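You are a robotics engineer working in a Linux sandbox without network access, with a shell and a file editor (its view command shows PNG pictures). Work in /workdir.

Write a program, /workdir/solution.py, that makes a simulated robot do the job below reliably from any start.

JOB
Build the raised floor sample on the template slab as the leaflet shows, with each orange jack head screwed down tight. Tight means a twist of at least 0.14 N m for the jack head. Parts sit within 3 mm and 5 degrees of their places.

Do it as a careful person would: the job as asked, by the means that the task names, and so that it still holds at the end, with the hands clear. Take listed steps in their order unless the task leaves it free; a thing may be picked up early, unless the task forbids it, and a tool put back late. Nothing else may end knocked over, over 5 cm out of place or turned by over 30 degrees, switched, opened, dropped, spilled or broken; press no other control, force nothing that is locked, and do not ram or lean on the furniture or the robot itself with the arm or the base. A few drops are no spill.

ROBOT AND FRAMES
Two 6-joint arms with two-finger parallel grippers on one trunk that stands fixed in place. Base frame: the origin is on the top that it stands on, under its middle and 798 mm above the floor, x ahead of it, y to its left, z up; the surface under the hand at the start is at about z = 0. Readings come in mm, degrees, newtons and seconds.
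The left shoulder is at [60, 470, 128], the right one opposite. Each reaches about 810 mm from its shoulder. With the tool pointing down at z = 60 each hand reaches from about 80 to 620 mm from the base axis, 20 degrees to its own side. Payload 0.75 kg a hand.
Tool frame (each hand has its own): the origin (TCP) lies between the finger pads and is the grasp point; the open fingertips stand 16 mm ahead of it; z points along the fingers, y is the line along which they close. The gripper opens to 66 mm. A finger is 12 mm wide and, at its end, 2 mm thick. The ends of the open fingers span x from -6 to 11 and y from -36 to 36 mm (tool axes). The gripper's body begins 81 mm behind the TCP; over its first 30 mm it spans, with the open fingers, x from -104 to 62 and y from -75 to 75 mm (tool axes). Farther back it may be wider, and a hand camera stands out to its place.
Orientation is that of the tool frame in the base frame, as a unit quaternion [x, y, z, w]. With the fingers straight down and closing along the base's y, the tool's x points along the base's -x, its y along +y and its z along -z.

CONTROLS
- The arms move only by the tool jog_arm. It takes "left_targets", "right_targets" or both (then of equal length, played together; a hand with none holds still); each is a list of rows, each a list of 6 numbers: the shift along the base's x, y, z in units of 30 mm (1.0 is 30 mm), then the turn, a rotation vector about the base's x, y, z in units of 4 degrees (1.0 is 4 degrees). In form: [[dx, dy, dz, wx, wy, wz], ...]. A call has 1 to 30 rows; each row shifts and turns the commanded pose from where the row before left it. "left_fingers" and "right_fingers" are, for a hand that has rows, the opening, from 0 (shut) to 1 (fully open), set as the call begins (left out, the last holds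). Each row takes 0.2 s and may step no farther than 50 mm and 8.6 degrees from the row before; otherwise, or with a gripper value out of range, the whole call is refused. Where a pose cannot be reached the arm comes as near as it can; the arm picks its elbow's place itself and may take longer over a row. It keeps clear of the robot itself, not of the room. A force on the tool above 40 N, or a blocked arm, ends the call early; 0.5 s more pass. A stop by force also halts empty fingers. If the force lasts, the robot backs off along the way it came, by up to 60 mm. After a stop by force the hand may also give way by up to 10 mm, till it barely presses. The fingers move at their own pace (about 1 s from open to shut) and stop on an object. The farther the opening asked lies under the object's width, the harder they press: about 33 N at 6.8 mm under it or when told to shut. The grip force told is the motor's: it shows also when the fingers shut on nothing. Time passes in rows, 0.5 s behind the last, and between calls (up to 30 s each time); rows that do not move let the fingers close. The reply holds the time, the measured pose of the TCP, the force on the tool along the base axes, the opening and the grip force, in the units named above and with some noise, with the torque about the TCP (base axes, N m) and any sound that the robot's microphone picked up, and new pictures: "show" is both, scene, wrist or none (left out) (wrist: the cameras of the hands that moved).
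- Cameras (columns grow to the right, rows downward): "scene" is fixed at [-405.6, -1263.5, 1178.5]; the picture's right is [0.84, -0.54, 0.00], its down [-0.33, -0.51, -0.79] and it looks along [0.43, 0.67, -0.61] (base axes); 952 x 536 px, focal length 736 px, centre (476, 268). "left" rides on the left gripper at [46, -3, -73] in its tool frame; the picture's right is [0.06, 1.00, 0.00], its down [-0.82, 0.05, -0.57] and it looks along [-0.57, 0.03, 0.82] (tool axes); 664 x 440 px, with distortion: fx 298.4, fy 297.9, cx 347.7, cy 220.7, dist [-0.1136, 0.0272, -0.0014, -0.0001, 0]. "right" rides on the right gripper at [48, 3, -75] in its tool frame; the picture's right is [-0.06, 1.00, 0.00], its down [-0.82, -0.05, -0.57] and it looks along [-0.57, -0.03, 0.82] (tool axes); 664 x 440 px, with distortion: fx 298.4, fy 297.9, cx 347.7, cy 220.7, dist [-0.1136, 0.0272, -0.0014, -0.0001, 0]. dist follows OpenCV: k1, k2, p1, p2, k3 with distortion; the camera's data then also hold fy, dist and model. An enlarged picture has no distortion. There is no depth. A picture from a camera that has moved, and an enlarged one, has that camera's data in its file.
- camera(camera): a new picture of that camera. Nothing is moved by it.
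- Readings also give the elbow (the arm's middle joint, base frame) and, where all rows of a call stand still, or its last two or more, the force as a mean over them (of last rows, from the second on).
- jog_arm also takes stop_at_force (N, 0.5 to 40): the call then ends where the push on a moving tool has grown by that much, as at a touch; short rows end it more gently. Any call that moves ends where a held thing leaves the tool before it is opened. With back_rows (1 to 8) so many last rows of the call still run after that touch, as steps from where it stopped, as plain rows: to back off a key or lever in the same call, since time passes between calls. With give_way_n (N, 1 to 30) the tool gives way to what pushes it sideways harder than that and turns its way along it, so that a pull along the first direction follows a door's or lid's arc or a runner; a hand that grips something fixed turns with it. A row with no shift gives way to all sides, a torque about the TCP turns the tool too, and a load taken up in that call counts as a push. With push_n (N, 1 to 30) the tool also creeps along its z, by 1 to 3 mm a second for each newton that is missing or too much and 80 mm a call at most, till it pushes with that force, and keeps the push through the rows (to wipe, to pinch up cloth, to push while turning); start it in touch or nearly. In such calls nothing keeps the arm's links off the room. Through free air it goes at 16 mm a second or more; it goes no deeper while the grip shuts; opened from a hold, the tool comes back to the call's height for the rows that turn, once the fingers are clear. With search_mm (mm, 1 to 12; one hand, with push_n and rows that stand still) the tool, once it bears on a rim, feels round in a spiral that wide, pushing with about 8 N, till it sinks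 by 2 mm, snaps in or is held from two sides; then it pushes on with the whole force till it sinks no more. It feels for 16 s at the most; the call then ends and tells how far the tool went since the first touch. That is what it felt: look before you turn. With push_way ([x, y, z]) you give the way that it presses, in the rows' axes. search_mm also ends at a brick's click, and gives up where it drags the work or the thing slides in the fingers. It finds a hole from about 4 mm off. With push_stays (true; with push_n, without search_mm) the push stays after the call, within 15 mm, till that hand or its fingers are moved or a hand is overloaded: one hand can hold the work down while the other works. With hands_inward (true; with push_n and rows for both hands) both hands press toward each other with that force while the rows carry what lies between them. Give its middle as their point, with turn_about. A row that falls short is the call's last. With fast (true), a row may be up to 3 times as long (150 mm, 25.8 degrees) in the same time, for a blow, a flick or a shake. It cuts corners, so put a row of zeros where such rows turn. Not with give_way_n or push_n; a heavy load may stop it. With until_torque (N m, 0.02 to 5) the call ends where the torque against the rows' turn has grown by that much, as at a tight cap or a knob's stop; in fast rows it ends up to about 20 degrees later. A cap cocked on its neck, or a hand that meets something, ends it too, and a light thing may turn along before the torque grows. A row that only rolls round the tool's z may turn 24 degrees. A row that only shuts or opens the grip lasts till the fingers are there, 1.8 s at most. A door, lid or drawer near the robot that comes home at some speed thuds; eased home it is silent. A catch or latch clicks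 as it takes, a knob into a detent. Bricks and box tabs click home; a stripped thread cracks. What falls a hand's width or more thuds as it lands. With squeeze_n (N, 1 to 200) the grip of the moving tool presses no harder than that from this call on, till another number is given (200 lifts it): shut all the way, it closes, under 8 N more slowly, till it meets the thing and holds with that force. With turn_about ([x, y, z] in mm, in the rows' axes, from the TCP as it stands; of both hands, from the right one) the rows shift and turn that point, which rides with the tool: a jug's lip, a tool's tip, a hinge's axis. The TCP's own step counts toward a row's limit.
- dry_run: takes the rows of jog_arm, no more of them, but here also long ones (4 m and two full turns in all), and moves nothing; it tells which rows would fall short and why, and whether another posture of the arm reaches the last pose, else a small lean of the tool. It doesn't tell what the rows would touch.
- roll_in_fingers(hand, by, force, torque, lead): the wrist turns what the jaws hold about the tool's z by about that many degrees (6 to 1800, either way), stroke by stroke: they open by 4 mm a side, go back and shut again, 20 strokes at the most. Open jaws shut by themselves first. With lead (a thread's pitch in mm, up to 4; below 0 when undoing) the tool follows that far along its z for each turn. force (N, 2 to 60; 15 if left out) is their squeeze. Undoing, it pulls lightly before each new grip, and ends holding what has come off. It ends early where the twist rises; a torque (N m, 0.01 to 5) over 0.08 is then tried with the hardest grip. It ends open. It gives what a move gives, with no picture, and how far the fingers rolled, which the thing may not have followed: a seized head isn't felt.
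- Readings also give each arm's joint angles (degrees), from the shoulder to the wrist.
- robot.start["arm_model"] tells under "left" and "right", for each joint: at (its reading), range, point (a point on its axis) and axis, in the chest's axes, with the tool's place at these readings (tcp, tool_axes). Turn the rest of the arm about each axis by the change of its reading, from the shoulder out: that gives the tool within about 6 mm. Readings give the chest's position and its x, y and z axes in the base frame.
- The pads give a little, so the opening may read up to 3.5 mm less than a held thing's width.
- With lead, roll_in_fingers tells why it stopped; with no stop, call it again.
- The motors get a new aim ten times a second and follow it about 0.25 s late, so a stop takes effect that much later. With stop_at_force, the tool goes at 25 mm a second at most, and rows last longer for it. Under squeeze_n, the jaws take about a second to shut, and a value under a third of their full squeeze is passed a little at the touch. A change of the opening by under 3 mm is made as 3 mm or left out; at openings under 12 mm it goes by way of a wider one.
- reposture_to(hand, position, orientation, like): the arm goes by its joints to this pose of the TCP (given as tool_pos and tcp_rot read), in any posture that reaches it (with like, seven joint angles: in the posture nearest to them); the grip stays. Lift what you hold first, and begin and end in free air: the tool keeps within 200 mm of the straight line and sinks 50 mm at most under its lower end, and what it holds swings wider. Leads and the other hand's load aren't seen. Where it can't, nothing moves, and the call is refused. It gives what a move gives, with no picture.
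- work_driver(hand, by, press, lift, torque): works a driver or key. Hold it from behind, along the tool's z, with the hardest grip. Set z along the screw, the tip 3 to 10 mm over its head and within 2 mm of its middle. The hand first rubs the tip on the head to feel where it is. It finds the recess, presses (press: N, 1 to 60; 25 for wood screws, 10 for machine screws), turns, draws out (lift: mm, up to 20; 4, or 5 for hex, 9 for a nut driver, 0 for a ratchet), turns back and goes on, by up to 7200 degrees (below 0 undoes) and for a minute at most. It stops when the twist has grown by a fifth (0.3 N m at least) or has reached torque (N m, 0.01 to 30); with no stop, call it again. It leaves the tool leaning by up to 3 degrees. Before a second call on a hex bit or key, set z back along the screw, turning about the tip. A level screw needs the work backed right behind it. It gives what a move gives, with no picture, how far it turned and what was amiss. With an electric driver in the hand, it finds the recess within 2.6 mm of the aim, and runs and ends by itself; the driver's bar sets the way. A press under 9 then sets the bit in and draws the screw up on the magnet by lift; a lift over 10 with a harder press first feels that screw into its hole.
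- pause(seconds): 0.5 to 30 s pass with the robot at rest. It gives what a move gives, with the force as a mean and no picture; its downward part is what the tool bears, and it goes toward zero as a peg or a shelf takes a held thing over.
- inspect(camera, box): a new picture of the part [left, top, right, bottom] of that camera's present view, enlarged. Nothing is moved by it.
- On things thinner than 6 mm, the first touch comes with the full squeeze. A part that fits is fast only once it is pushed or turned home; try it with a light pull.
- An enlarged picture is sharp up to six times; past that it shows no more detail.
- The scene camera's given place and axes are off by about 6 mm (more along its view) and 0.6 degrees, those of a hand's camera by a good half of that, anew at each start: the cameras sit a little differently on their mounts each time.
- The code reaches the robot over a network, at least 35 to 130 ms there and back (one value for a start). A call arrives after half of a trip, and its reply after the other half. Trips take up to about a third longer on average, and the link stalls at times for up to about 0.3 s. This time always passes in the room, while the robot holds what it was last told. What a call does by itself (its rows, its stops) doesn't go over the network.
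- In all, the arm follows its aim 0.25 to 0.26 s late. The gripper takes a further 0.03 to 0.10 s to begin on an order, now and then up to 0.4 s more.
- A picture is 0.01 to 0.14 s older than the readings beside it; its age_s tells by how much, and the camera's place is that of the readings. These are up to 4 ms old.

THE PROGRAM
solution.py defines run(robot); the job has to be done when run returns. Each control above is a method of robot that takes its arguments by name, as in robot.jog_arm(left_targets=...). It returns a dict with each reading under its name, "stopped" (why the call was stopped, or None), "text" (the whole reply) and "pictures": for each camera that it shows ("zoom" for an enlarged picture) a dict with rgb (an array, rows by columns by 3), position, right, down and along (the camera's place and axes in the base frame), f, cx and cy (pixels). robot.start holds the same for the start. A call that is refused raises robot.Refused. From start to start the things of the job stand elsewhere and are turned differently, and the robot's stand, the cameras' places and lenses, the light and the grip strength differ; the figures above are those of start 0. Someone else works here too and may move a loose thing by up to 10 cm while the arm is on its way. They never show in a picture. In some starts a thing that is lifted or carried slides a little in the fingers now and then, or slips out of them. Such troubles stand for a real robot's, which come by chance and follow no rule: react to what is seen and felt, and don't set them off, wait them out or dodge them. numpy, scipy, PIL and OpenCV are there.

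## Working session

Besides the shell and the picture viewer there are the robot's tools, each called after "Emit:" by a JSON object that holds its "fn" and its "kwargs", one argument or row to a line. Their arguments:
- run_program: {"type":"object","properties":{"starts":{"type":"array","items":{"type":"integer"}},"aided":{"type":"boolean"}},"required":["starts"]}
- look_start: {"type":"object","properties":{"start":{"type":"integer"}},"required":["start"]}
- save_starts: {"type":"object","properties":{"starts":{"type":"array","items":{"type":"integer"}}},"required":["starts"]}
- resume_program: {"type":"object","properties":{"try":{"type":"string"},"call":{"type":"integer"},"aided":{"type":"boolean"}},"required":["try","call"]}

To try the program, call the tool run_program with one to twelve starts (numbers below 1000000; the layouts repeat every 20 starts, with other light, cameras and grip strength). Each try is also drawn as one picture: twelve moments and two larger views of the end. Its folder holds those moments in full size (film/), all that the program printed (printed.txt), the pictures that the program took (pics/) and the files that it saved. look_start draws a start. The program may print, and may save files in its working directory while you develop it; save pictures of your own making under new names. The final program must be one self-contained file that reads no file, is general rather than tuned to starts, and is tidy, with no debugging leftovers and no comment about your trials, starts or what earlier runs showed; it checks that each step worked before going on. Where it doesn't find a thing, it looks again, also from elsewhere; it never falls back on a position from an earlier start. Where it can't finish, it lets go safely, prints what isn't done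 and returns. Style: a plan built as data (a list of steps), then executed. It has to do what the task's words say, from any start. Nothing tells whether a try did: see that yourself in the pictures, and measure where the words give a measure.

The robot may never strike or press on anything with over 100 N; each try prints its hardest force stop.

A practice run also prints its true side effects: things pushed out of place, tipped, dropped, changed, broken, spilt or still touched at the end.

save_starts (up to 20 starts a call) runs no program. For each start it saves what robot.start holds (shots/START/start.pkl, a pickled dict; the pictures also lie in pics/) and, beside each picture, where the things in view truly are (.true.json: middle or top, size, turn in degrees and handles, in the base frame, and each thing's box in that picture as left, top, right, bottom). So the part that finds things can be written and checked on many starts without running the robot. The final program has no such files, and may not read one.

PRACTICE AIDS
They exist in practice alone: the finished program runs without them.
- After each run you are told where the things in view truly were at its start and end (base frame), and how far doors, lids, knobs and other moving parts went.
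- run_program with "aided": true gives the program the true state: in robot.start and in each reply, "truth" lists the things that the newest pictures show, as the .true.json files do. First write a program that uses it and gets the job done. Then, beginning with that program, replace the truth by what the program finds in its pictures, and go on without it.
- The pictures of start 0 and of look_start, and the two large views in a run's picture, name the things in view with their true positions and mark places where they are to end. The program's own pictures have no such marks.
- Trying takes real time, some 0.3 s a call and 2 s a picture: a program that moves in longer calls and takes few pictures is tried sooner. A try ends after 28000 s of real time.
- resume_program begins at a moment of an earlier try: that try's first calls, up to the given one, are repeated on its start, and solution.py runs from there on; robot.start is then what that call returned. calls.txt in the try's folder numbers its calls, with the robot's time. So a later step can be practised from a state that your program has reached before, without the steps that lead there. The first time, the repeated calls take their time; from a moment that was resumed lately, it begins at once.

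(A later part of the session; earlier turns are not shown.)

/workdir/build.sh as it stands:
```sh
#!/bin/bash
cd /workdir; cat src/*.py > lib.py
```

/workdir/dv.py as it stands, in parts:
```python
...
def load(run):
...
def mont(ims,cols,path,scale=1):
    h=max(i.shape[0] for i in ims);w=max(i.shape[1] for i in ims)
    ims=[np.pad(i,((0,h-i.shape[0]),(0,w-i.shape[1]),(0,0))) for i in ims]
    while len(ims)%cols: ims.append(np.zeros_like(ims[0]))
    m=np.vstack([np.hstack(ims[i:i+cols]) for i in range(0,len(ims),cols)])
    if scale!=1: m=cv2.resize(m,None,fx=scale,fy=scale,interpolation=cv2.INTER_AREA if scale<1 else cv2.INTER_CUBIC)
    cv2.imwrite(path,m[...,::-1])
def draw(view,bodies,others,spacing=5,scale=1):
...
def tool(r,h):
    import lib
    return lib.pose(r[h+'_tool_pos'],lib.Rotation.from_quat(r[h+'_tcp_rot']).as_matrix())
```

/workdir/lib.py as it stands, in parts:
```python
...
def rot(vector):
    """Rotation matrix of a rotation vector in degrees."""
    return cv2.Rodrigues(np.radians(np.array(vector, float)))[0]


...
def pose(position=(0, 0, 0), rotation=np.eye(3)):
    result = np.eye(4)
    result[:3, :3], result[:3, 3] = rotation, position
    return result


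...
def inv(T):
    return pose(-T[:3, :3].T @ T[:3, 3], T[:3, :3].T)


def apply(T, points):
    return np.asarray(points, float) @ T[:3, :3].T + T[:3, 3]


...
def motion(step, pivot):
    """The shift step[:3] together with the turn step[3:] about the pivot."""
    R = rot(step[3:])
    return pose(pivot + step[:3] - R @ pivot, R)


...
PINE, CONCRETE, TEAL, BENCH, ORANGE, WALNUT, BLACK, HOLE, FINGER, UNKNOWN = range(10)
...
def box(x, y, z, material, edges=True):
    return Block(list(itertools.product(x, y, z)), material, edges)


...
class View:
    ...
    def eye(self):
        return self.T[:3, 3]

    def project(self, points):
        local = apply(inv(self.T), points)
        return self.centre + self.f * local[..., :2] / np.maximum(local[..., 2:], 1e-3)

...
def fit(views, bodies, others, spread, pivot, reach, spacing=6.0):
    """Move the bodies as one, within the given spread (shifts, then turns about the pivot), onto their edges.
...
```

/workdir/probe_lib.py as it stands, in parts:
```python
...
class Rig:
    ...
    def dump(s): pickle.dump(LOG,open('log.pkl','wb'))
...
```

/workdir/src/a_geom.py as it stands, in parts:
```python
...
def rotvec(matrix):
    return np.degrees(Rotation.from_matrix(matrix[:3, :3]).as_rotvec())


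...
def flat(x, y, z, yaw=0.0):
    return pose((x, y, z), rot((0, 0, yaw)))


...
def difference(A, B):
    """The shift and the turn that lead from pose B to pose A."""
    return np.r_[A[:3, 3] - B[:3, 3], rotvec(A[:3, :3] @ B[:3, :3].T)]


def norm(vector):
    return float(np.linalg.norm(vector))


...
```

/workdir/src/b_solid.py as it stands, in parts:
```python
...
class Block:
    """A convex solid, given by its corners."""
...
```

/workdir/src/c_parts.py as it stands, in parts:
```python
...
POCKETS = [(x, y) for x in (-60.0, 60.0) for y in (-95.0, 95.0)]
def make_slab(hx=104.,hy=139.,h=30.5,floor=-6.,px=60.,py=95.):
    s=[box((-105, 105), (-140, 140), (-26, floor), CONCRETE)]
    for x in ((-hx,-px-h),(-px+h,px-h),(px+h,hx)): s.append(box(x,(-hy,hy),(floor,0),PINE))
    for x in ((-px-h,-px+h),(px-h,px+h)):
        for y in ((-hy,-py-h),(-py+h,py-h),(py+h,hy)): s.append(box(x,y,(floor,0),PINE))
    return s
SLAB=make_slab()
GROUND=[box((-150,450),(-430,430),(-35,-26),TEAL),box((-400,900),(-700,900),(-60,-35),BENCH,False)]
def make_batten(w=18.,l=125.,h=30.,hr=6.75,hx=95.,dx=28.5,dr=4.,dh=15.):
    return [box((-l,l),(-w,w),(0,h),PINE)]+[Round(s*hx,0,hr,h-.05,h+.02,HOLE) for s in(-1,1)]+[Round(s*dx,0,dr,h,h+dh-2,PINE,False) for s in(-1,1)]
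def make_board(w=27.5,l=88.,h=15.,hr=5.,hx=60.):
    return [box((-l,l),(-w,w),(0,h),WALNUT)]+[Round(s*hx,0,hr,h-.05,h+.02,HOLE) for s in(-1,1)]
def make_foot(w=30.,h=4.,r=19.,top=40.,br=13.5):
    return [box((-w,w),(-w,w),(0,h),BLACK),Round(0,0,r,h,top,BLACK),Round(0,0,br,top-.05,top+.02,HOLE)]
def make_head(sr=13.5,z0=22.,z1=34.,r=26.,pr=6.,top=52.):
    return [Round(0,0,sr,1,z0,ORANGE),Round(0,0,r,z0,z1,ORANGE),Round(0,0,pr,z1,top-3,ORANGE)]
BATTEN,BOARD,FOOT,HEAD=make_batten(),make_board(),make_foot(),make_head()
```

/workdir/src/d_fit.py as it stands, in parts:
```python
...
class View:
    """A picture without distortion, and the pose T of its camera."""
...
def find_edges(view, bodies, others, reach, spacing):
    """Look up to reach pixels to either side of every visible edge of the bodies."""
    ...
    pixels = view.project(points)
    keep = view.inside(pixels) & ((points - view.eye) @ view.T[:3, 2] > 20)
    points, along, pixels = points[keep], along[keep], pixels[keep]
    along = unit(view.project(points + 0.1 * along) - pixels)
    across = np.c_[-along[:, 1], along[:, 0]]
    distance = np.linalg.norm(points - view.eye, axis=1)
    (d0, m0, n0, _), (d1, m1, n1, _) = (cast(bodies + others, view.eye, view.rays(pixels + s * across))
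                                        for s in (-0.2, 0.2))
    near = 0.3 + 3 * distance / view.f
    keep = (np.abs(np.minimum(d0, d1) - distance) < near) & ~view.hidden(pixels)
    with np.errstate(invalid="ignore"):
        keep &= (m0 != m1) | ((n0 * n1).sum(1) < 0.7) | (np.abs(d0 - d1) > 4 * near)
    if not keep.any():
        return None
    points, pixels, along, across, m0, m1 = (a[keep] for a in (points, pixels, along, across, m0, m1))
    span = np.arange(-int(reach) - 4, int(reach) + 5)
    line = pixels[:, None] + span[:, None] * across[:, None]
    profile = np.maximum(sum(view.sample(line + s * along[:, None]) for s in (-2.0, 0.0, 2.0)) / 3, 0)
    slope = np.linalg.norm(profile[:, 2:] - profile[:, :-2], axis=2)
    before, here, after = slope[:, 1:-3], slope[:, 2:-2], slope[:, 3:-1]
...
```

```bash
cd /workdir; cat >> src/c_parts.py <<'E'
def make_fingers(opening,xc=6.,w0=5.,t0=2.,sn=.23,sf=.175,st=.4,grow=0.):
    solids=[]
    for side in(-1,1):
        c=[]
        for z in(16+grow,-30 if not grow else -66):
            d=16-z
            c+=[(x,side*(opening/2+y),z) for x in(xc-w0-sf*d-grow,xc+w0+sn*d+grow) for y in(-grow,t0+st*d+grow)]
        solids.append(Block(c,FINGER))
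        if grow:
            solids.append(Block([(x+xc-6,side*(opening/2+y),z) for x,z in((20,-33),(28,-42),(36,-54),(32,-68),(0,-68)) for y in(-.5,30)],FINGER))
    return solids
E
./build.sh; cat > t3.py <<'E'
from dv import *; from lib import *
import time
def undist(p):
    K=np.array([[p['f'],0,p['cx']-.5],[0,p['fy'],p['cy']-.5],[0,0,1]]);K2=K.copy();K2[1,1]=p['f']
    q=dict(p);q['rgb']=cv2.undistort(p['rgb'],K,np.array(p['dist']),None,K2);return q
L,P=load('runs/004_start0')
ims=[]
FS=np.r_[[4]*3,[.4]*3]
def fv(p,h,r=None):
    v=View(p); v.T=inv(tool(r or p['read'],h))@v.T; return v
BG=[([box((-900,900),(-900,900),(100,110),PINE,False)],np.eye(4))]
vs=[(fv(P[i],'right'),w) for i,w in((1,66),(2,66),(3,66),(5,33),(7,0))]
def finger_fit(views,w,**k):
    return fit(views,[(make_fingers(w,**k),np.eye(4))],BG,FS,views[0].eye,8)
for k in [{},dict(st=.38),dict(st=.42),dict(sn=.2),dict(sf=.19),dict(sf=.16),dict(w0=5.2),dict(t0=1.7)]:
    f=finger_fit([v for v,w in vs[:3]],66,**k); g=finger_fit([vs[3][0]],33,**k)
    print(k,round(f.support,3),difference(f.M@vs[0][0].T,vs[0][0].T).round(2),round(g.support,3),difference(g.M@vs[0][0].T,vs[0][0].T).round(2))
f=finger_fit([v for v,w in vs[:3]],66)
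for v,w in vs[:3]: ims.append(draw(v,[(make_fingers(w),f.M)],BG))
out=[]
for s in range(20):
    st=pickle.load(open(f'shots/{s}/start.pkl','rb'))
    for h in('left','right'):
        v=fv(undist(st['pictures'][h]),h,st)
        f=finger_fit([v],66); out.append(np.r_[f.M[:3,3],rotvec(f.M),f.support,v.eye])
        if s in(1,5) and len(ims)<6: ims.append(draw(v,[(make_fingers(66),f.M)],BG))
out=np.array(out);np.set_printoptions(suppress=True,precision=2,linewidth=150)
print(out[:8]);print(np.median(out,0),out.mean(0),out.std(0))
mont(ims,3,'v/m1.png',.8)
E
time python3 t3.py
```

```text
{} 0.51 [ 1.48  1.63 -1.15  0.69 -0.24 -0.04] 0.41 [ 0.73  0.25 -2.36 -0.21  0.13  0.03]
{'st': 0.38} 0.518 [ 1.47  1.66 -1.15  0.7  -0.23 -0.02] 0.419 [ 0.93  0.22 -2.03 -0.18 -0.04 -0.06]
{'st': 0.42} 0.503 [ 1.48  1.57 -1.15  0.67 -0.23 -0.06] 0.395 [ 0.67  0.43 -2.27 -0.14  0.1   0.11]
{'sn': 0.2} 0.508 [ 2.98 -0.14 -0.45 -0.31 -1.19 -0.18] 0.478 [ 1.46  0.52 -2.05  0.14 -0.26 -0.39]
{'sf': 0.19} 0.512 [ 1.44  1.63 -1.31  0.7  -0.16 -0.05] 0.402 [ 0.66  0.17 -2.25 -0.23  0.14 -0.03]
{'sf': 0.16} 0.489 [ 1.5   1.71 -1.03  0.7  -0.29  0.  ] 0.43 [ 0.8   0.28 -2.46 -0.21  0.1   0.03]
{'w0': 5.2} 0.494 [ 1.15  1.62 -1.62  0.71 -0.01 -0.08] 0.37 [ 0.64  0.28 -1.66 -0.26 -0.03  0.27]
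{'t0': 1.7} 0.515 [ 1.44  1.51 -1.17  0.64 -0.19 -0.1 ] 0.413 [ 0.89  0.33 -2.14 -0.14  0.02 -0.02]
[[ -6.7   -0.53   3.98  -0.32   0.54  -0.01   0.24  46.37  -1.95 -72.86]
 [  0.14   1.64   0.5    0.12  -0.08  -0.57   0.26  47.73   3.79 -74.95]
 [ -6.42  -0.99   2.56   0.09   0.31   0.32   0.17  46.63  -3.52 -74.99]
 [ -4.62   3.16   1.48  -0.1   -0.65   0.03   0.22  46.49   2.43 -75.46]
 [ -4.67   0.36   3.    -0.21  -0.12  -0.2    0.09  47.03  -3.63 -74.99]
 [ -2.91  -0.36   5.48  -0.15  -0.21   0.25   0.13  47.29   2.19 -74.74]
 [  1.15   2.87   2.37  -0.13  -0.15  -0.07   0.27  48.64  -1.69 -75.05]
 [ -1.8   -0.17   0.95   0.34  -0.36  -0.08   0.21  47.98   3.8  -74.05]]
[ -3.74  -0.46   2.21  -0.09  -0.01   0.01   0.23  47.56   0.3  -74.98] [ -3.15  -0.36   2.1   -0.02   0.07  -0.02   0.22  47.88  -0.02 -74.92] [2.77 2.38 1.69 0.25 0.41 0.4  0.06 1.01 3.01 0.49]
real	0m2.503s
user	0m2.549s
sys	0m0.196s
```

View /workdir/v/m1.png

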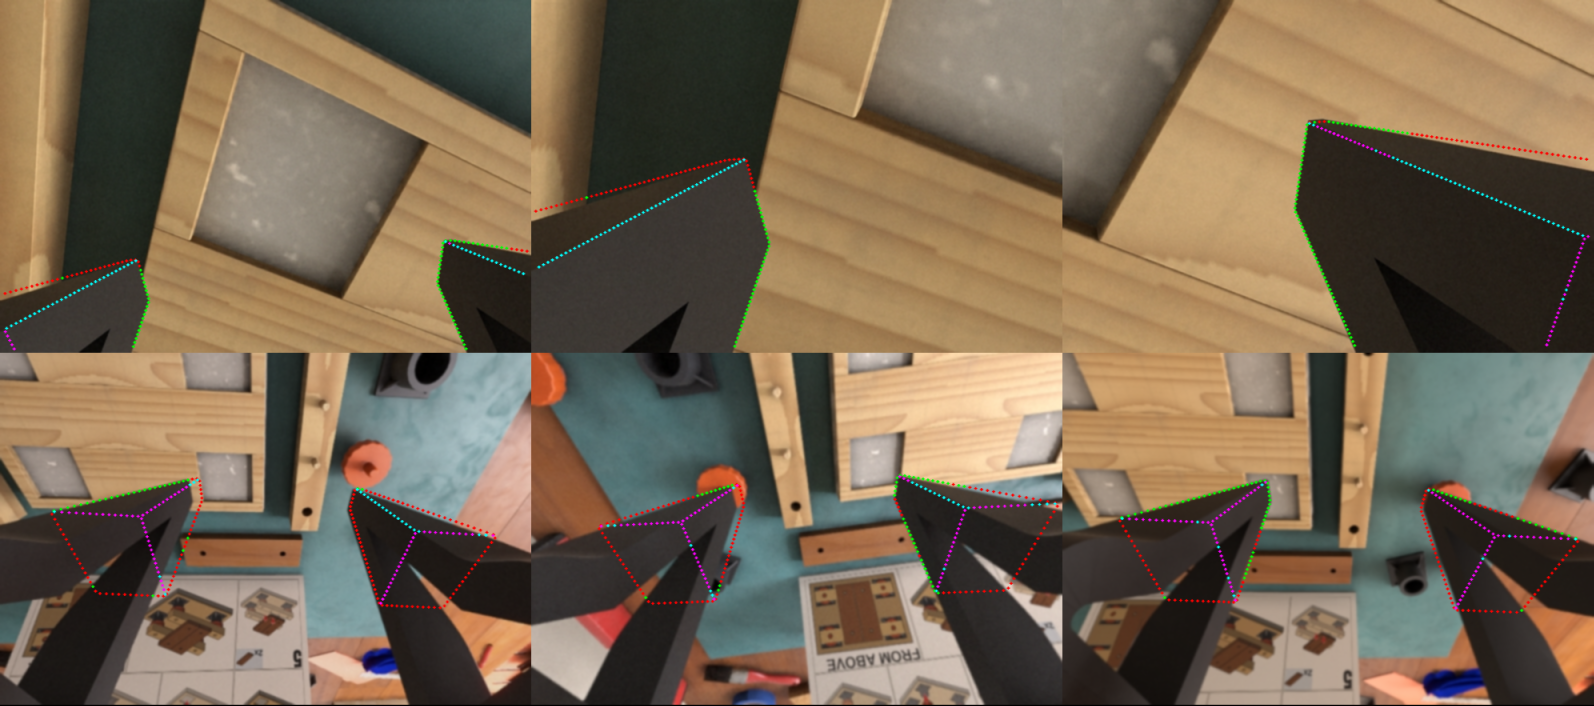

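```bash
cd /workdir; cat > t4.py <<'E'
from dv import *; from lib import *
import time,lib
np.set_printoptions(suppress=True,precision=2,linewidth=170)
L,P=load('runs/003_start0')
S=flat(345,-30,35)
def mk(p):
    v=View(p);h=p['cam']
    v.blind=[(make_fingers(p['read'][h+'_grip_width'],xc=4,grow=4),inv(v.T)@tool(p['read'],h))]
    return v
OTH=[(BATTEN,flat(350,-225,9)),(BATTEN,flat(306,175,9,168)),(GROUND,S)]
def loc(v,slab=SLAB,reach=25):
    f=fit([v],[(slab,S)],OTH,np.r_[[15]*3,[4]*3],v.eye,reach)
    v.T=inv(f.M)@v.T; return f
if __name__=='__main__':
    ims=[];out=[]
    for p in P[5:]:
        v=mk(p);T0=v.T.copy();t=time.time();loc(v);f=loc(v,reach=5);t=time.time()-t
        h=p['cam'];Tt=tool(p['read'],h);true=v.T@inv(T0)@Tt
        print(p['n'],h[0],round(f.support,2),int(f.count),difference(true,Tt),np.sqrt(np.diag(np.linalg.inv(f.information)))[[0,1,2,3]])  if p['n']<62 or p['n']>100 and p['n']<120 else 0
        out.append((p['n'],h,T0,v.T.copy(),f.support,p['read']))
        if p['n'] in(9,13,104): ims.append(draw(v,[(SLAB,S)],OTH))
    print(t);pickle.dump(out,open('loc0.pkl','wb'))
    mont(ims,3,'v/m1.png')
E
time python3 t4.py
```

```text
9 r 0.81 182 [ 5.52  0.24 -2.59 -0.83 -1.89 -4.  ] [0.42 0.5  0.39 0.12]
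11 r 0.78 187 [ 5.85  3.57  0.24 -0.06 -2.36 -4.17] [1.3  0.73 0.97 0.17]
13 r 0.82 141 [ 5.4  -0.78 -1.85 -0.4  -2.56 -4.91] [1.22 1.32 0.49 0.23]
15 r 0.77 217 [ 6.12 -0.24 -2.35 -1.03 -2.2  -3.92] [0.37 0.7  0.57 0.18]
17 r 0.82 190 [ 3.12  1.73 -4.1  -0.71 -2.86 -5.06] [2.3  1.69 1.18 0.3 ]
19 r 0.82 178 [ 4.74  2.02 -2.71 -0.88 -3.26 -4.13] [0.94 0.56 0.55 0.15]
21 r 0.77 153 [ 9.9   0.98  1.38 -1.41 -1.97 -4.7 ] [3.31 1.46 2.21 0.27]
23 r 0.83 166 [ 3.94  2.1  -4.25 -1.76 -3.62 -4.35] [1.24 0.84 0.71 0.19]
25 r 0.8 132 [ 7.57  3.41  3.3  -0.67 -2.68 -4.56] [1.9  2.98 2.48 0.55]
27 r 0.79 156 [ 5.13  2.48 -2.26 -1.68 -3.6  -4.59] [1.27 1.19 1.15 0.2 ]
29 r 0.82 139 [ 4.53  0.39 -4.84 -2.14 -2.98 -3.96] [0.71 0.71 0.78 0.16]
31 r 0.76 145 [ 6.65 -1.51 -0.35 -1.66 -1.31 -4.08] [1.21 1.59 1.56 0.36]
33 r 0.75 167 [ 6.95 -0.18 -1.   -1.93 -1.48 -4.25] [1.47 0.72 1.29 0.16]
35 r 0.81 165 [ 2.49  1.55 -4.91 -1.58 -2.98 -4.99] [2.46 1.28 0.74 0.26]
37 r 0.82 193 [ 3.82  2.03 -4.09 -1.79 -4.01 -4.26] [1.07 0.91 0.97 0.19]
39 r 0.73 152 [ 2.66  2.18 -2.31 -2.2  -1.6  -3.95] [0.73 0.24 0.7  0.12]
41 r 0.74 176 [ 5.91  2.72  0.67 -0.95 -3.23 -4.5 ] [1.38 1.06 1.61 0.21]
43 r 0.73 158 [ 3.41  1.41 -3.57 -2.21 -2.88 -4.11] [1.29 0.47 0.84 0.13]
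45 r 0.78 161 [ 8.    1.69  2.28 -1.08 -2.65 -4.45] [1.35 2.9  2.25 0.56]
47 r 0.83 182 [ 7.73  0.55 -0.88 -0.42 -2.8  -4.77] [1.96 1.61 1.19 0.3 ]
49 r 0.84 123 [ 5.12  1.16 -3.18 -1.62 -3.52 -4.82] [2.95 1.74 2.24 0.28]
51 r 0.83 161 [ 4.88  0.83 -3.33 -1.34 -2.7  -4.33] [0.58 0.61 0.33 0.15]
53 r 0.82 159 [ 4.85  0.94 -3.53 -1.35 -2.71 -4.35] [0.56 0.6  0.33 0.14]
55 r 0.82 157 [ 5.27  0.61 -3.35 -1.38 -2.72 -4.34] [0.57 0.6  0.33 0.14]
57 r 0.82 157 [ 5.23  0.53 -3.46 -1.38 -2.69 -4.32] [0.57 0.59 0.32 0.14]
59 r 0.82 153 [ 5.15  0.83 -3.39 -1.39 -2.65 -4.29] [0.58 0.6  0.33 0.14]
61 r 0.82 154 [ 4.98  0.77 -3.36 -1.38 -2.69 -4.32] [0.58 0.6  0.33 0.14]
102 l 0.75 150 [-3.85  3.87  6.8   0.38 -0.19 -2.3 ] [1.4  0.83 0.74 0.21]
104 l 0.82 172 [-2.81  5.    7.59  0.08  0.07 -2.48] [1.95 1.18 0.74 0.26]
106 l 0.66 143 [-2.11 -1.59 13.14  0.29  1.67 -1.34] [0.85 0.64 1.06 0.16]
108 l 0.77 168 [-2.74  1.05 11.63 -0.32  1.04 -2.13] [0.59 0.78 1.13 0.14]
110 l 0.82 162 [-1.73  3.02  8.14 -0.3   0.57 -2.44] [1.67 1.37 0.95 0.26]
112 l 0.7 145 [-3.38 -5.77 13.02  0.96  1.34 -1.2 ] [1.07 0.97 1.55 0.2 ]
114 l 0.82 183 [-1.64  2.36 10.46 -0.62  0.69 -2.21] [0.87 1.13 0.8  0.3 ]
116 l 0.69 121 [-2.05 -1.   14.81  0.87  2.09 -2.  ] [1.74 1.88 1.71 0.44]
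118 l 0.69 188 [-3.38  4.47  9.9  -0.24  0.59 -2.44] [0.45 0.55 0.6  0.16]
0.056452035903930664
real	0m5.540s
user	0m5.530s
sys	0m0.152s
```

View /workdir/v/m1.png

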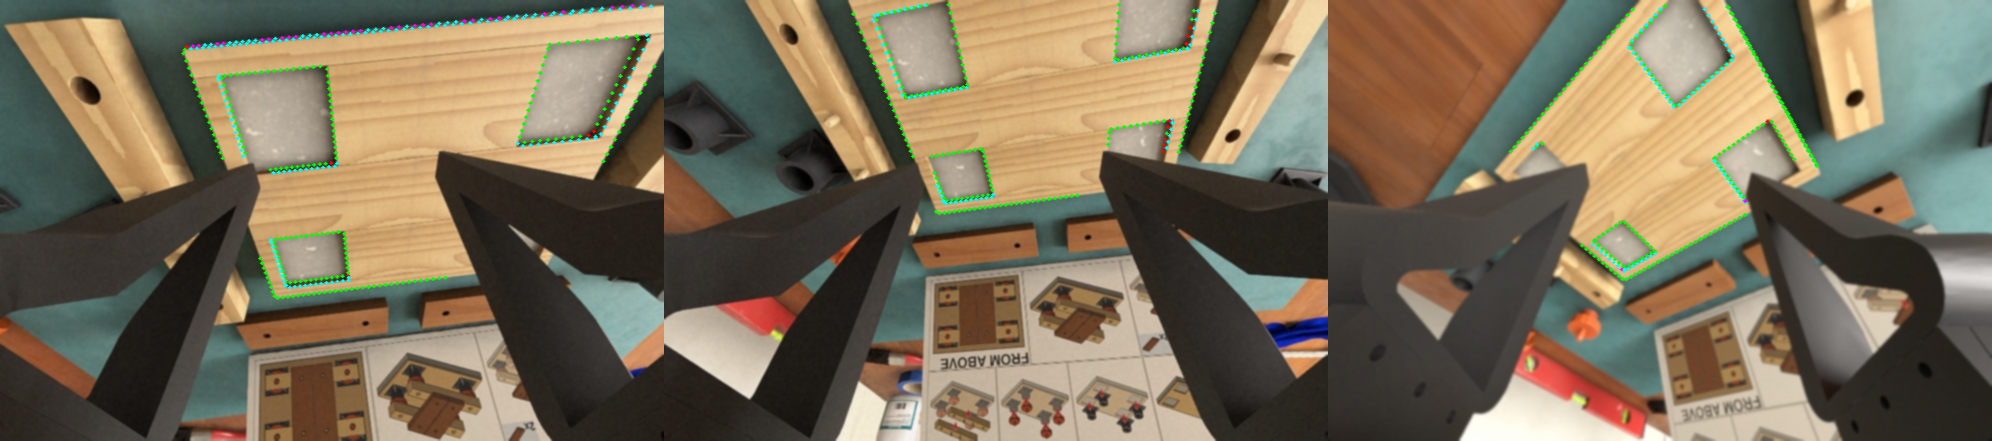

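```bash
cd /workdir; cat >> dv.py <<'E'
def pic(f):
    p={k:np.array(v) if isinstance(v,list) else v for k,v in json.load(open(f[:-4]+'.json')).items()};p['rgb']=cv2.imread(f)[...,::-1].copy();return p
def tune(make,par,groups,steps=(.6,.3,.15,.07),width=1.2,fixed={}):
    """groups: list of dict(views,T,others,spread,pivot); coordinate descent on the shape's sizes"""
    import lib
    def score(par,keep=False):
        S=make(**par,**fixed);tot=0
        for g in groups:
            sc=max(v.f/lib.norm(v.eye-g['T'][:3,3]) for v in g['views'])
            f=lib.fit(g['views'],[(S,g['T'])],g['others'],g['spread'],g['T'][:3,3],4/sc,spacing=5)
            T=f.M@g['T']
            if keep: g['T']=T
            for v in g['views']:
                e=lib.find_edges(v,[(S,T)],g['others'],4,3)
                if e: tot+=(e.merits*np.exp(-.5*(e.offsets/width)**2)).max(1).mean()
        return tot
    for st in steps:
        score(par,True);best=score(par)
        for rep in range(2):
          for k in par:
            for sg in(1,-1):
                moved=False
                while True:
                    q=dict(par);q[k]=round(par[k]+sg*st,3);s=score(q)
                    if s>best: best,par,moved=s,q,True
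                    else: break
                if moved: break
        print(st,round(best,3),par,flush=True)
    score(par,True)
    return par
E
cat > t5.py <<'E'
from dv import *; from lib import *; from t4 import mk,S,OTH,loc
np.set_printoptions(suppress=True,precision=2,linewidth=170)
L,P=load('runs/004_start0');L3,P3=load('runs/003_start0')
G=[]
sp=np.r_[[20]*3,[5]*3]
def grp(views,T,others,reach=20,shape=SLAB):
    for r in(reach,3):
        f=fit(views,[(shape,T)],others,sp,T[:3,3],r);T=f.M@T
    print(round(f.support,2),end=' ');return dict(views=views,T=T,others=others,spread=sp)
G.append(grp([View(pic(f'runs/002_start1/pics/00{i}_zoom.png')) for i in(8,9)],S,[(GROUND,S)]))
G.append(grp([View(P3[3])],S,[(GROUND,S)]))
G.append(grp([mk(P[i]) for i in range(4)],S,[(GROUND,S)]))
for i in(5,8,14,20): G.append(grp([mk(P3[i])],S,[(GROUND,S)]))
par=tune(make_slab,dict(hx=104,hy=139,h=30.5,floor=-6,px=60),G,steps=(.5,.2,.08))
sl=make_slab(**par)
mont([draw(G[0]['views'][1],[(sl,G[0]['T'])],G[0]['others']),draw(G[1]['views'][0],[(sl,G[1]['T'])],G[1]['others'])],2,'v/m1.png')
E
time python3 t5.py
```

```text
0.69 0.44 0.76 0.7 0.77 0.79 0.66 0.5 4.388 {'hx': 104, 'hy': 139, 'h': 30.5, 'floor': -6, 'px': 60}
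0.2 4.551 {'hx': 103.8, 'hy': 139, 'h': 30.7, 'floor': -6.2, 'px': 60}
0.08 4.565 {'hx': 103.8, 'hy': 138.92, 'h': 30.7, 'floor': -6.28, 'px': 60}
real	0m31.313s
user	0m31.314s
sys	0m0.188s
```

View /workdir/v/m1.png

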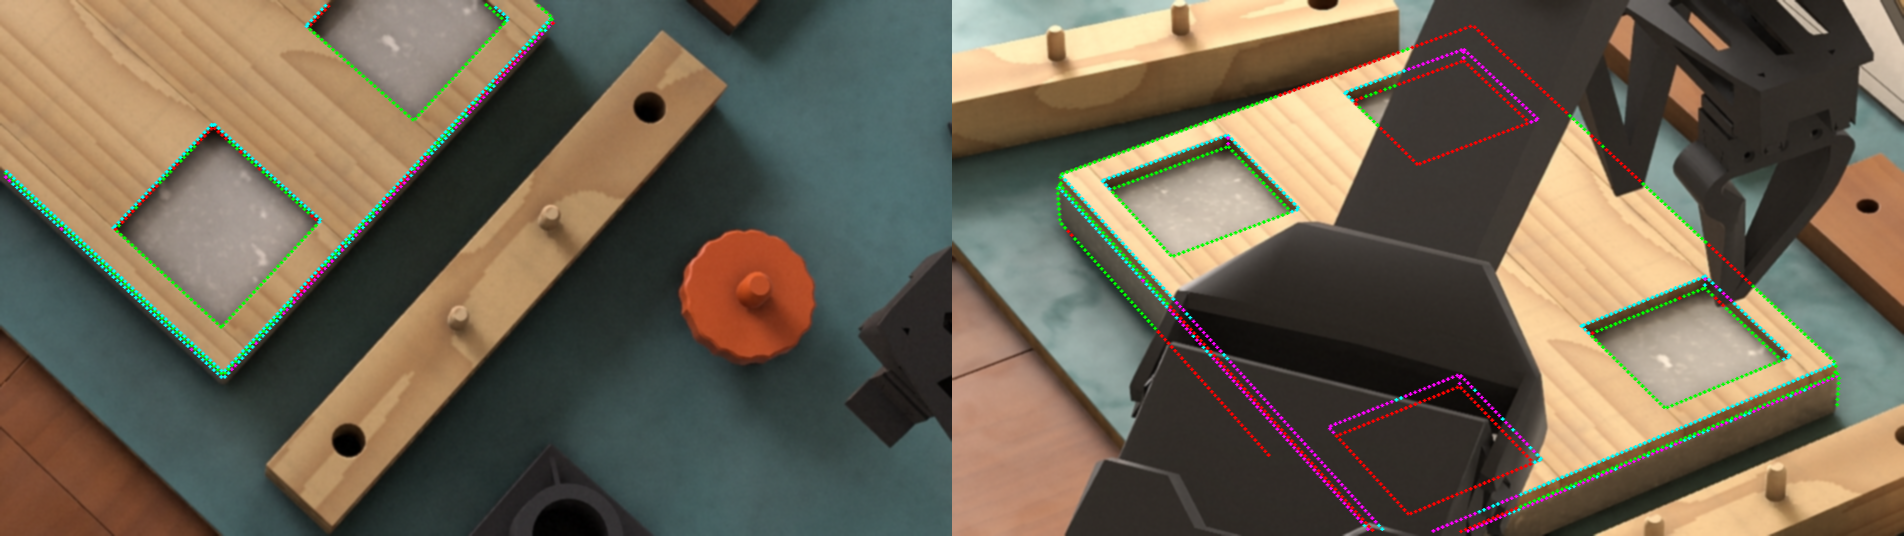

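```bash
cd /workdir; sed -i 's/def make_slab(hx=104.,hy=139.,h=30.5,floor=-6./def make_slab(hx=103.85,hy=138.9,h=30.65,floor=-6.1/' src/c_parts.py; ./build.sh; cat > t6.py <<'E'
from dv import *; from lib import *; from t4 import mk,S,OTH,loc
import lib
np.set_printoptions(suppress=True,precision=2,linewidth=170)
L,P=load('runs/004_start0');L3,P3=load('runs/003_start0')
GR=[(GROUND,S)]
def scenecal(fs):
    vs=[View(f) for f in fs]
    M=np.eye(4)
    for r in(20,3):
        f=fit(vs,[(SLAB,M@S)],GR,np.r_[[10]*3,[.6]*3],vs[0].eye,r);M=f.M@M
    return inv(M)
C1=scenecal([pic(f'runs/002_start1/pics/00{i}_zoom.png') for i in(8,9)]);C0=scenecal([P3[3]])
def s1(i): v=View(pic(f'runs/002_start1/pics/{i:03d}_zoom.png'));v.T=C1@v.T;return v
def s0(i): v=View(P3[i]);v.T=C0@v.T;return v
def hv(i):
    v=mk(P[i]);Tt=tool(P[i]['read'],'right');v.T=motion(np.array([5,1,-3,-1.3,-2.5,-4.3]),Tt[:3,3])@v.T;return v
def grp(views,T,shape,sp,reach=12):
    sp=np.array(sp,float)
    for r in(reach,4,1):
        f=fit(views,[(shape,T)],GR,sp,T[:3,3],r);T=f.M@T
    print(round(f.support,2),T[:3,3],end='; ');return dict(views=views,T=T,others=GR,spread=sp)
if __name__=='__main__':
    SC=[5,5,1,.3,.3,5];HD=[8,8,8,2,2,5];ims=[]
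    def go(make,par,G):
        print();par=tune(make,par,G,steps=(.6,.25,.1))
        return make(**par),G
    b,G=go(make_batten,dict(w=18,h=30,hr=6.75,hx=95),[grp([s1(9)],flat(350,-225,9),BATTEN,SC),grp([s0(4)],flat(350,-225,9),BATTEN,SC),grp([hv(17)],flat(350,-225,9),BATTEN,HD),grp([s1(8)],flat(350,165,9),BATTEN,SC)])
    b,G=go(make_board,dict(w=27.5,h=15,hr=5,hx=60),[grp([s1(8)],flat(530,-140,9,90),BOARD,SC),grp([s1(3)],flat(530,80,9,90),BOARD,SC),grp([hv(18)],flat(530,-140,9,90),BOARD,HD)])
    b,G=go(make_foot,dict(h=4,r=19,top=40,br=13.5),[grp([s1(11)],flat(545,-363,9,-123),FOOT,SC),grp([s0(2)],flat(309,-379,9,102),FOOT,SC),grp([hv(16)],flat(309,-379,9,102),FOOT,HD)])
    def crop(g,b):
        v=g['views'][0];im=draw(v,[(b,g['T'])],GR,spacing=7);c=v.project(apply(g['T'],(0,0,25))).astype(int);c=np.clip(c,190,v.size-190)
        return im[c[1]-190:c[1]+190,c[0]-190:c[0]+190]
    ims+=[crop(g,b) for g in G]
    SC=[5,5,1,.3,.3,.01];HD=[8,8,8,2,2,.01]
    G=[grp([s1(10)],flat(411,-306,9),HEAD,SC),grp([s0(1)],flat(493,-314,9),HEAD,SC),grp([hv(14)],flat(493,-314,9),HEAD,HD)]
    for v in (s0(0),hv(12)):
        best=None
        for a in range(0,360,20):
            T=pose((459,-486,25),rot((0,0,a))@rot((0,57,0)))@pose((0,0,-26))
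            for r in(12,3): f=fit([v],[(HEAD,T)],GR,np.array([8,8,8,2,2,15.]),apply(T,(0,0,26)),r);T=f.M@T
            if best is None or f.support>best[0]:best=(f.support,T)
        G.append(grp([v],best[1],HEAD,[8,8,8,2,2,5],2));print(best[1][:3,2])
    b,G=go(make_head,dict(sr=13.5,z0=22,z1=34,r=26,pr=6,top=52),G)
    ims+=[crop(g,b) for g in G]
    mont(ims,4,'v/m1.png')
E
time python3 t6.py
```

```text
0.85 [ 349.53 -225.42   11.11]; 0.75 [ 350.35 -224.85    8.4 ]; 0.82 [ 354.27 -227.14    8.46]; 0.84 [349.64 165.21   8.62]; 
0.6 2.3 {'w': 18, 'h': 28.8, 'hr': 6.75, 'hx': 95}
0.25 2.315 {'w': 18, 'h': 28.8, 'hr': 6.75, 'hx': 95}
0.1 2.326 {'w': 18, 'h': 28.9, 'hr': 6.75, 'hx': 95.1}
0.84 [ 529.94 -140.4     9.11]; 0.77 [529.79  79.7    8.37]; 0.83 [ 531.31 -143.31    5.  ]; 
0.6 1.674 {'w': 27.5, 'h': 13.8, 'hr': 4.4, 'hx': 59.4}
0.25 1.702 {'w': 27.5, 'h': 14.05, 'hr': 4.4, 'hx': 59.65}
0.1 1.707 {'w': 27.5, 'h': 14.15, 'hr': 4.4, 'hx': 59.85}
0.41 [ 545.69 -364.11    8.52]; 0.52 [ 308.45 -380.18   10.99]; 0.52 [ 310.49 -375.06    8.26]; 
0.6 0.784 {'h': 4, 'r': 19.6, 'top': 41.2, 'br': 14.1}
0.25 0.833 {'h': 4.25, 'r': 20.1, 'top': 40.7, 'br': 14.35}
0.1 0.839 {'h': 4.25, 'r': 20.2, 'top': 40.1, 'br': 14.35}
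0.53 [ 409.01 -306.76   15.34]; 0.73 [ 492.17 -315.24    9.93]; 0.67 [ 492.39 -314.13    8.83]; 0.7 [ 450.88 -470.53   19.81]; [ 0.04 -0.83  0.56]
0.65 [ 460.8  -452.36    9.03]; [ 0.05 -0.85  0.52]

0.6 1.597 {'sr': 12.3, 'z0': 20.8, 'z1': 34.6, 'r': 26, 'pr': 6, 'top': 52}
0.25 1.629 {'sr': 12.3, 'z0': 20.8, 'z1': 34.35, 'r': 26, 'pr': 6, 'top': 52.25}
0.1 1.64 {'sr': 12.4, 'z0': 20.7, 'z1': 34.45, 'r': 26, 'pr': 6, 'top': 52.25}
real	0m18.034s
user	0m18.023s
sys	0m0.192s
```

View /workdir/v/m1.png

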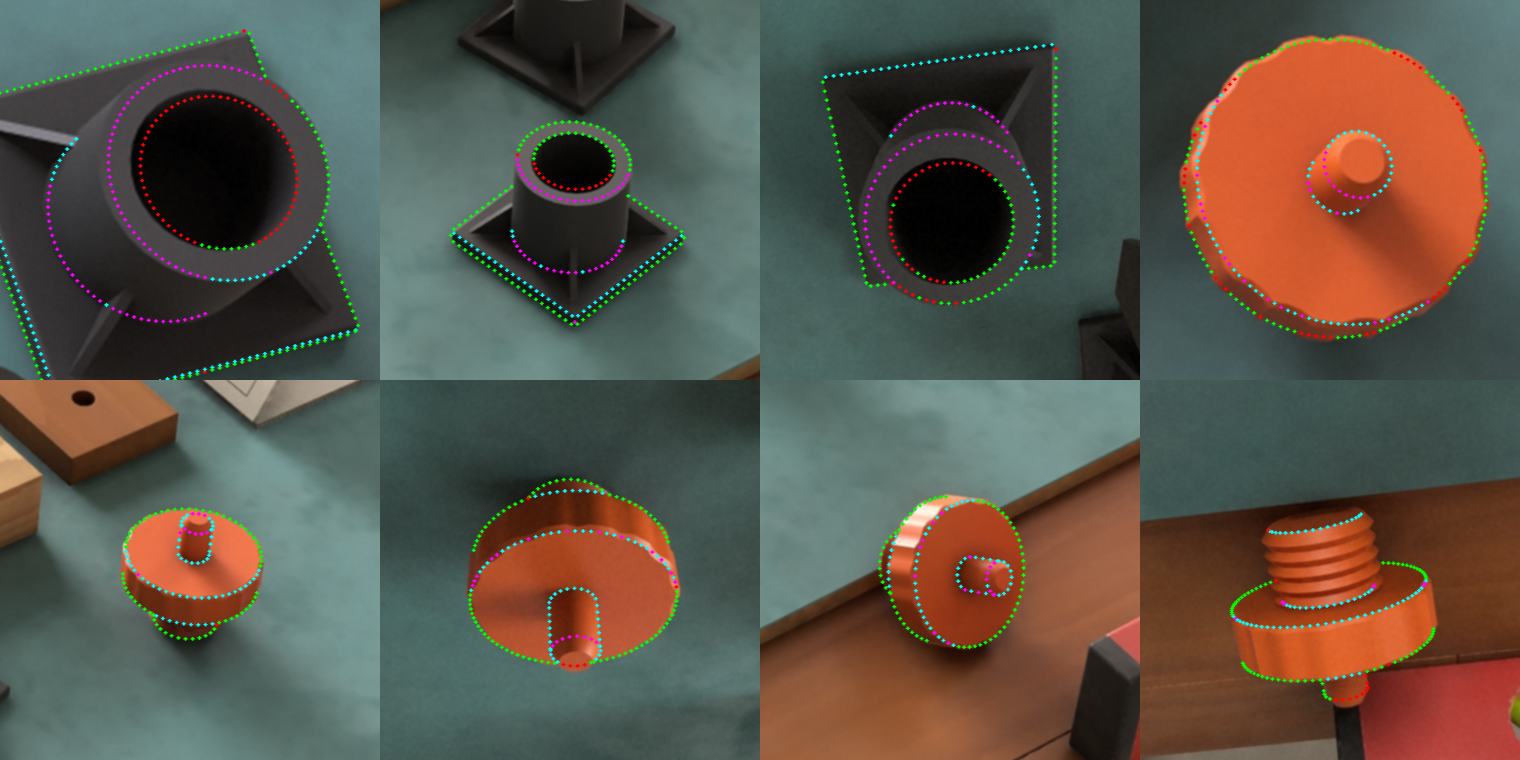

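```bash
cd /workdir; python3 - <<'E'
import re
s=open('src/d_fit.py').read()
s=s.replace("near = 0.3 + 3 * distance / view.f","near = 0.5 + 4 * np.sqrt(distance / view.f)")
s=s.replace("(np.abs(d0 - d1) > 4 * near)","(np.abs(d0 - d1) > near)")
open('src/d_fit.py','w').write(s)
s=open('src/c_parts.py').read()
s=s.replace("r=19.,top=40.,br=13.5","r=20.5,top=40.,br=14.8").replace("h=30.,hr=6.75","h=29.,hr=6.75").replace("h=15.,hr=5.","h=14.5,hr=4.5").replace("sr=13.5,z0=22.,z1=34.","sr=13.3,z0=21.,z1=34.6")
open('src/c_parts.py','w').write(s)
s=open('t6.py').read()
s=s.replace("dict(h=4,r=19,top=40,br=13.5)","dict(h=4,r=20.5,top=40,br=14.8,w=30)").replace("sr=13.5,z0=22,z1=34","sr=13.3,z0=21,z1=34.6").replace("w=18,h=30","w=18,h=29").replace("h=15,hr=5","h=14.5,hr=4.5")
s=s.replace("SC=[5,5,1,.3,.3,5]","SC=[5,5,.1,.1,.1,5]").replace("SC=[5,5,1,.3,.3,.01]","SC=[5,5,.1,.1,.1,.01]")
open('t6.py','w').write(s)
E
./build.sh; python3 t6.py | grep -v '^0.6 \|^0.25 '
```

```text
0.71 [ 350.23 -225.24    9.11]; 0.74 [ 350.53 -224.64    9.04]; 0.83 [ 354.27 -227.28    9.46]; 0.84 [349.74 165.21   9.01]; 
0.1 2.235 {'w': 18.1, 'h': 29.3, 'hr': 6.75, 'hx': 95}
0.85 [ 530.14 -140.25    9.  ]; 0.78 [529.74  79.67   8.99]; 0.83 [ 531.19 -143.19    5.59]; 
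0.1 1.71 {'w': 27.5, 'h': 14.25, 'hr': 4.35, 'hx': 60.1}
0.1 1.034 {'h': 4.1, 'r': 21.1, 'top': 39.3, 'br': 15.15, 'w': 30}
0.53 [ 411.   -306.78    9.07]; 0.75 [ 492.63 -314.83    8.99]; 0.65 [ 492.81 -314.13    7.83]; 0.68 [ 463.5  -459.33    2.91]; [ 0.05 -0.83  0.56]
0.62 [ 460.74 -455.18    6.75]; [ 0.04 -0.83  0.55]

0.1 1.615 {'sr': 12.45, 'z0': 20.85, 'z1': 33.85, 'r': 26.5, 'pr': 5.75, 'top': 53.05}
```

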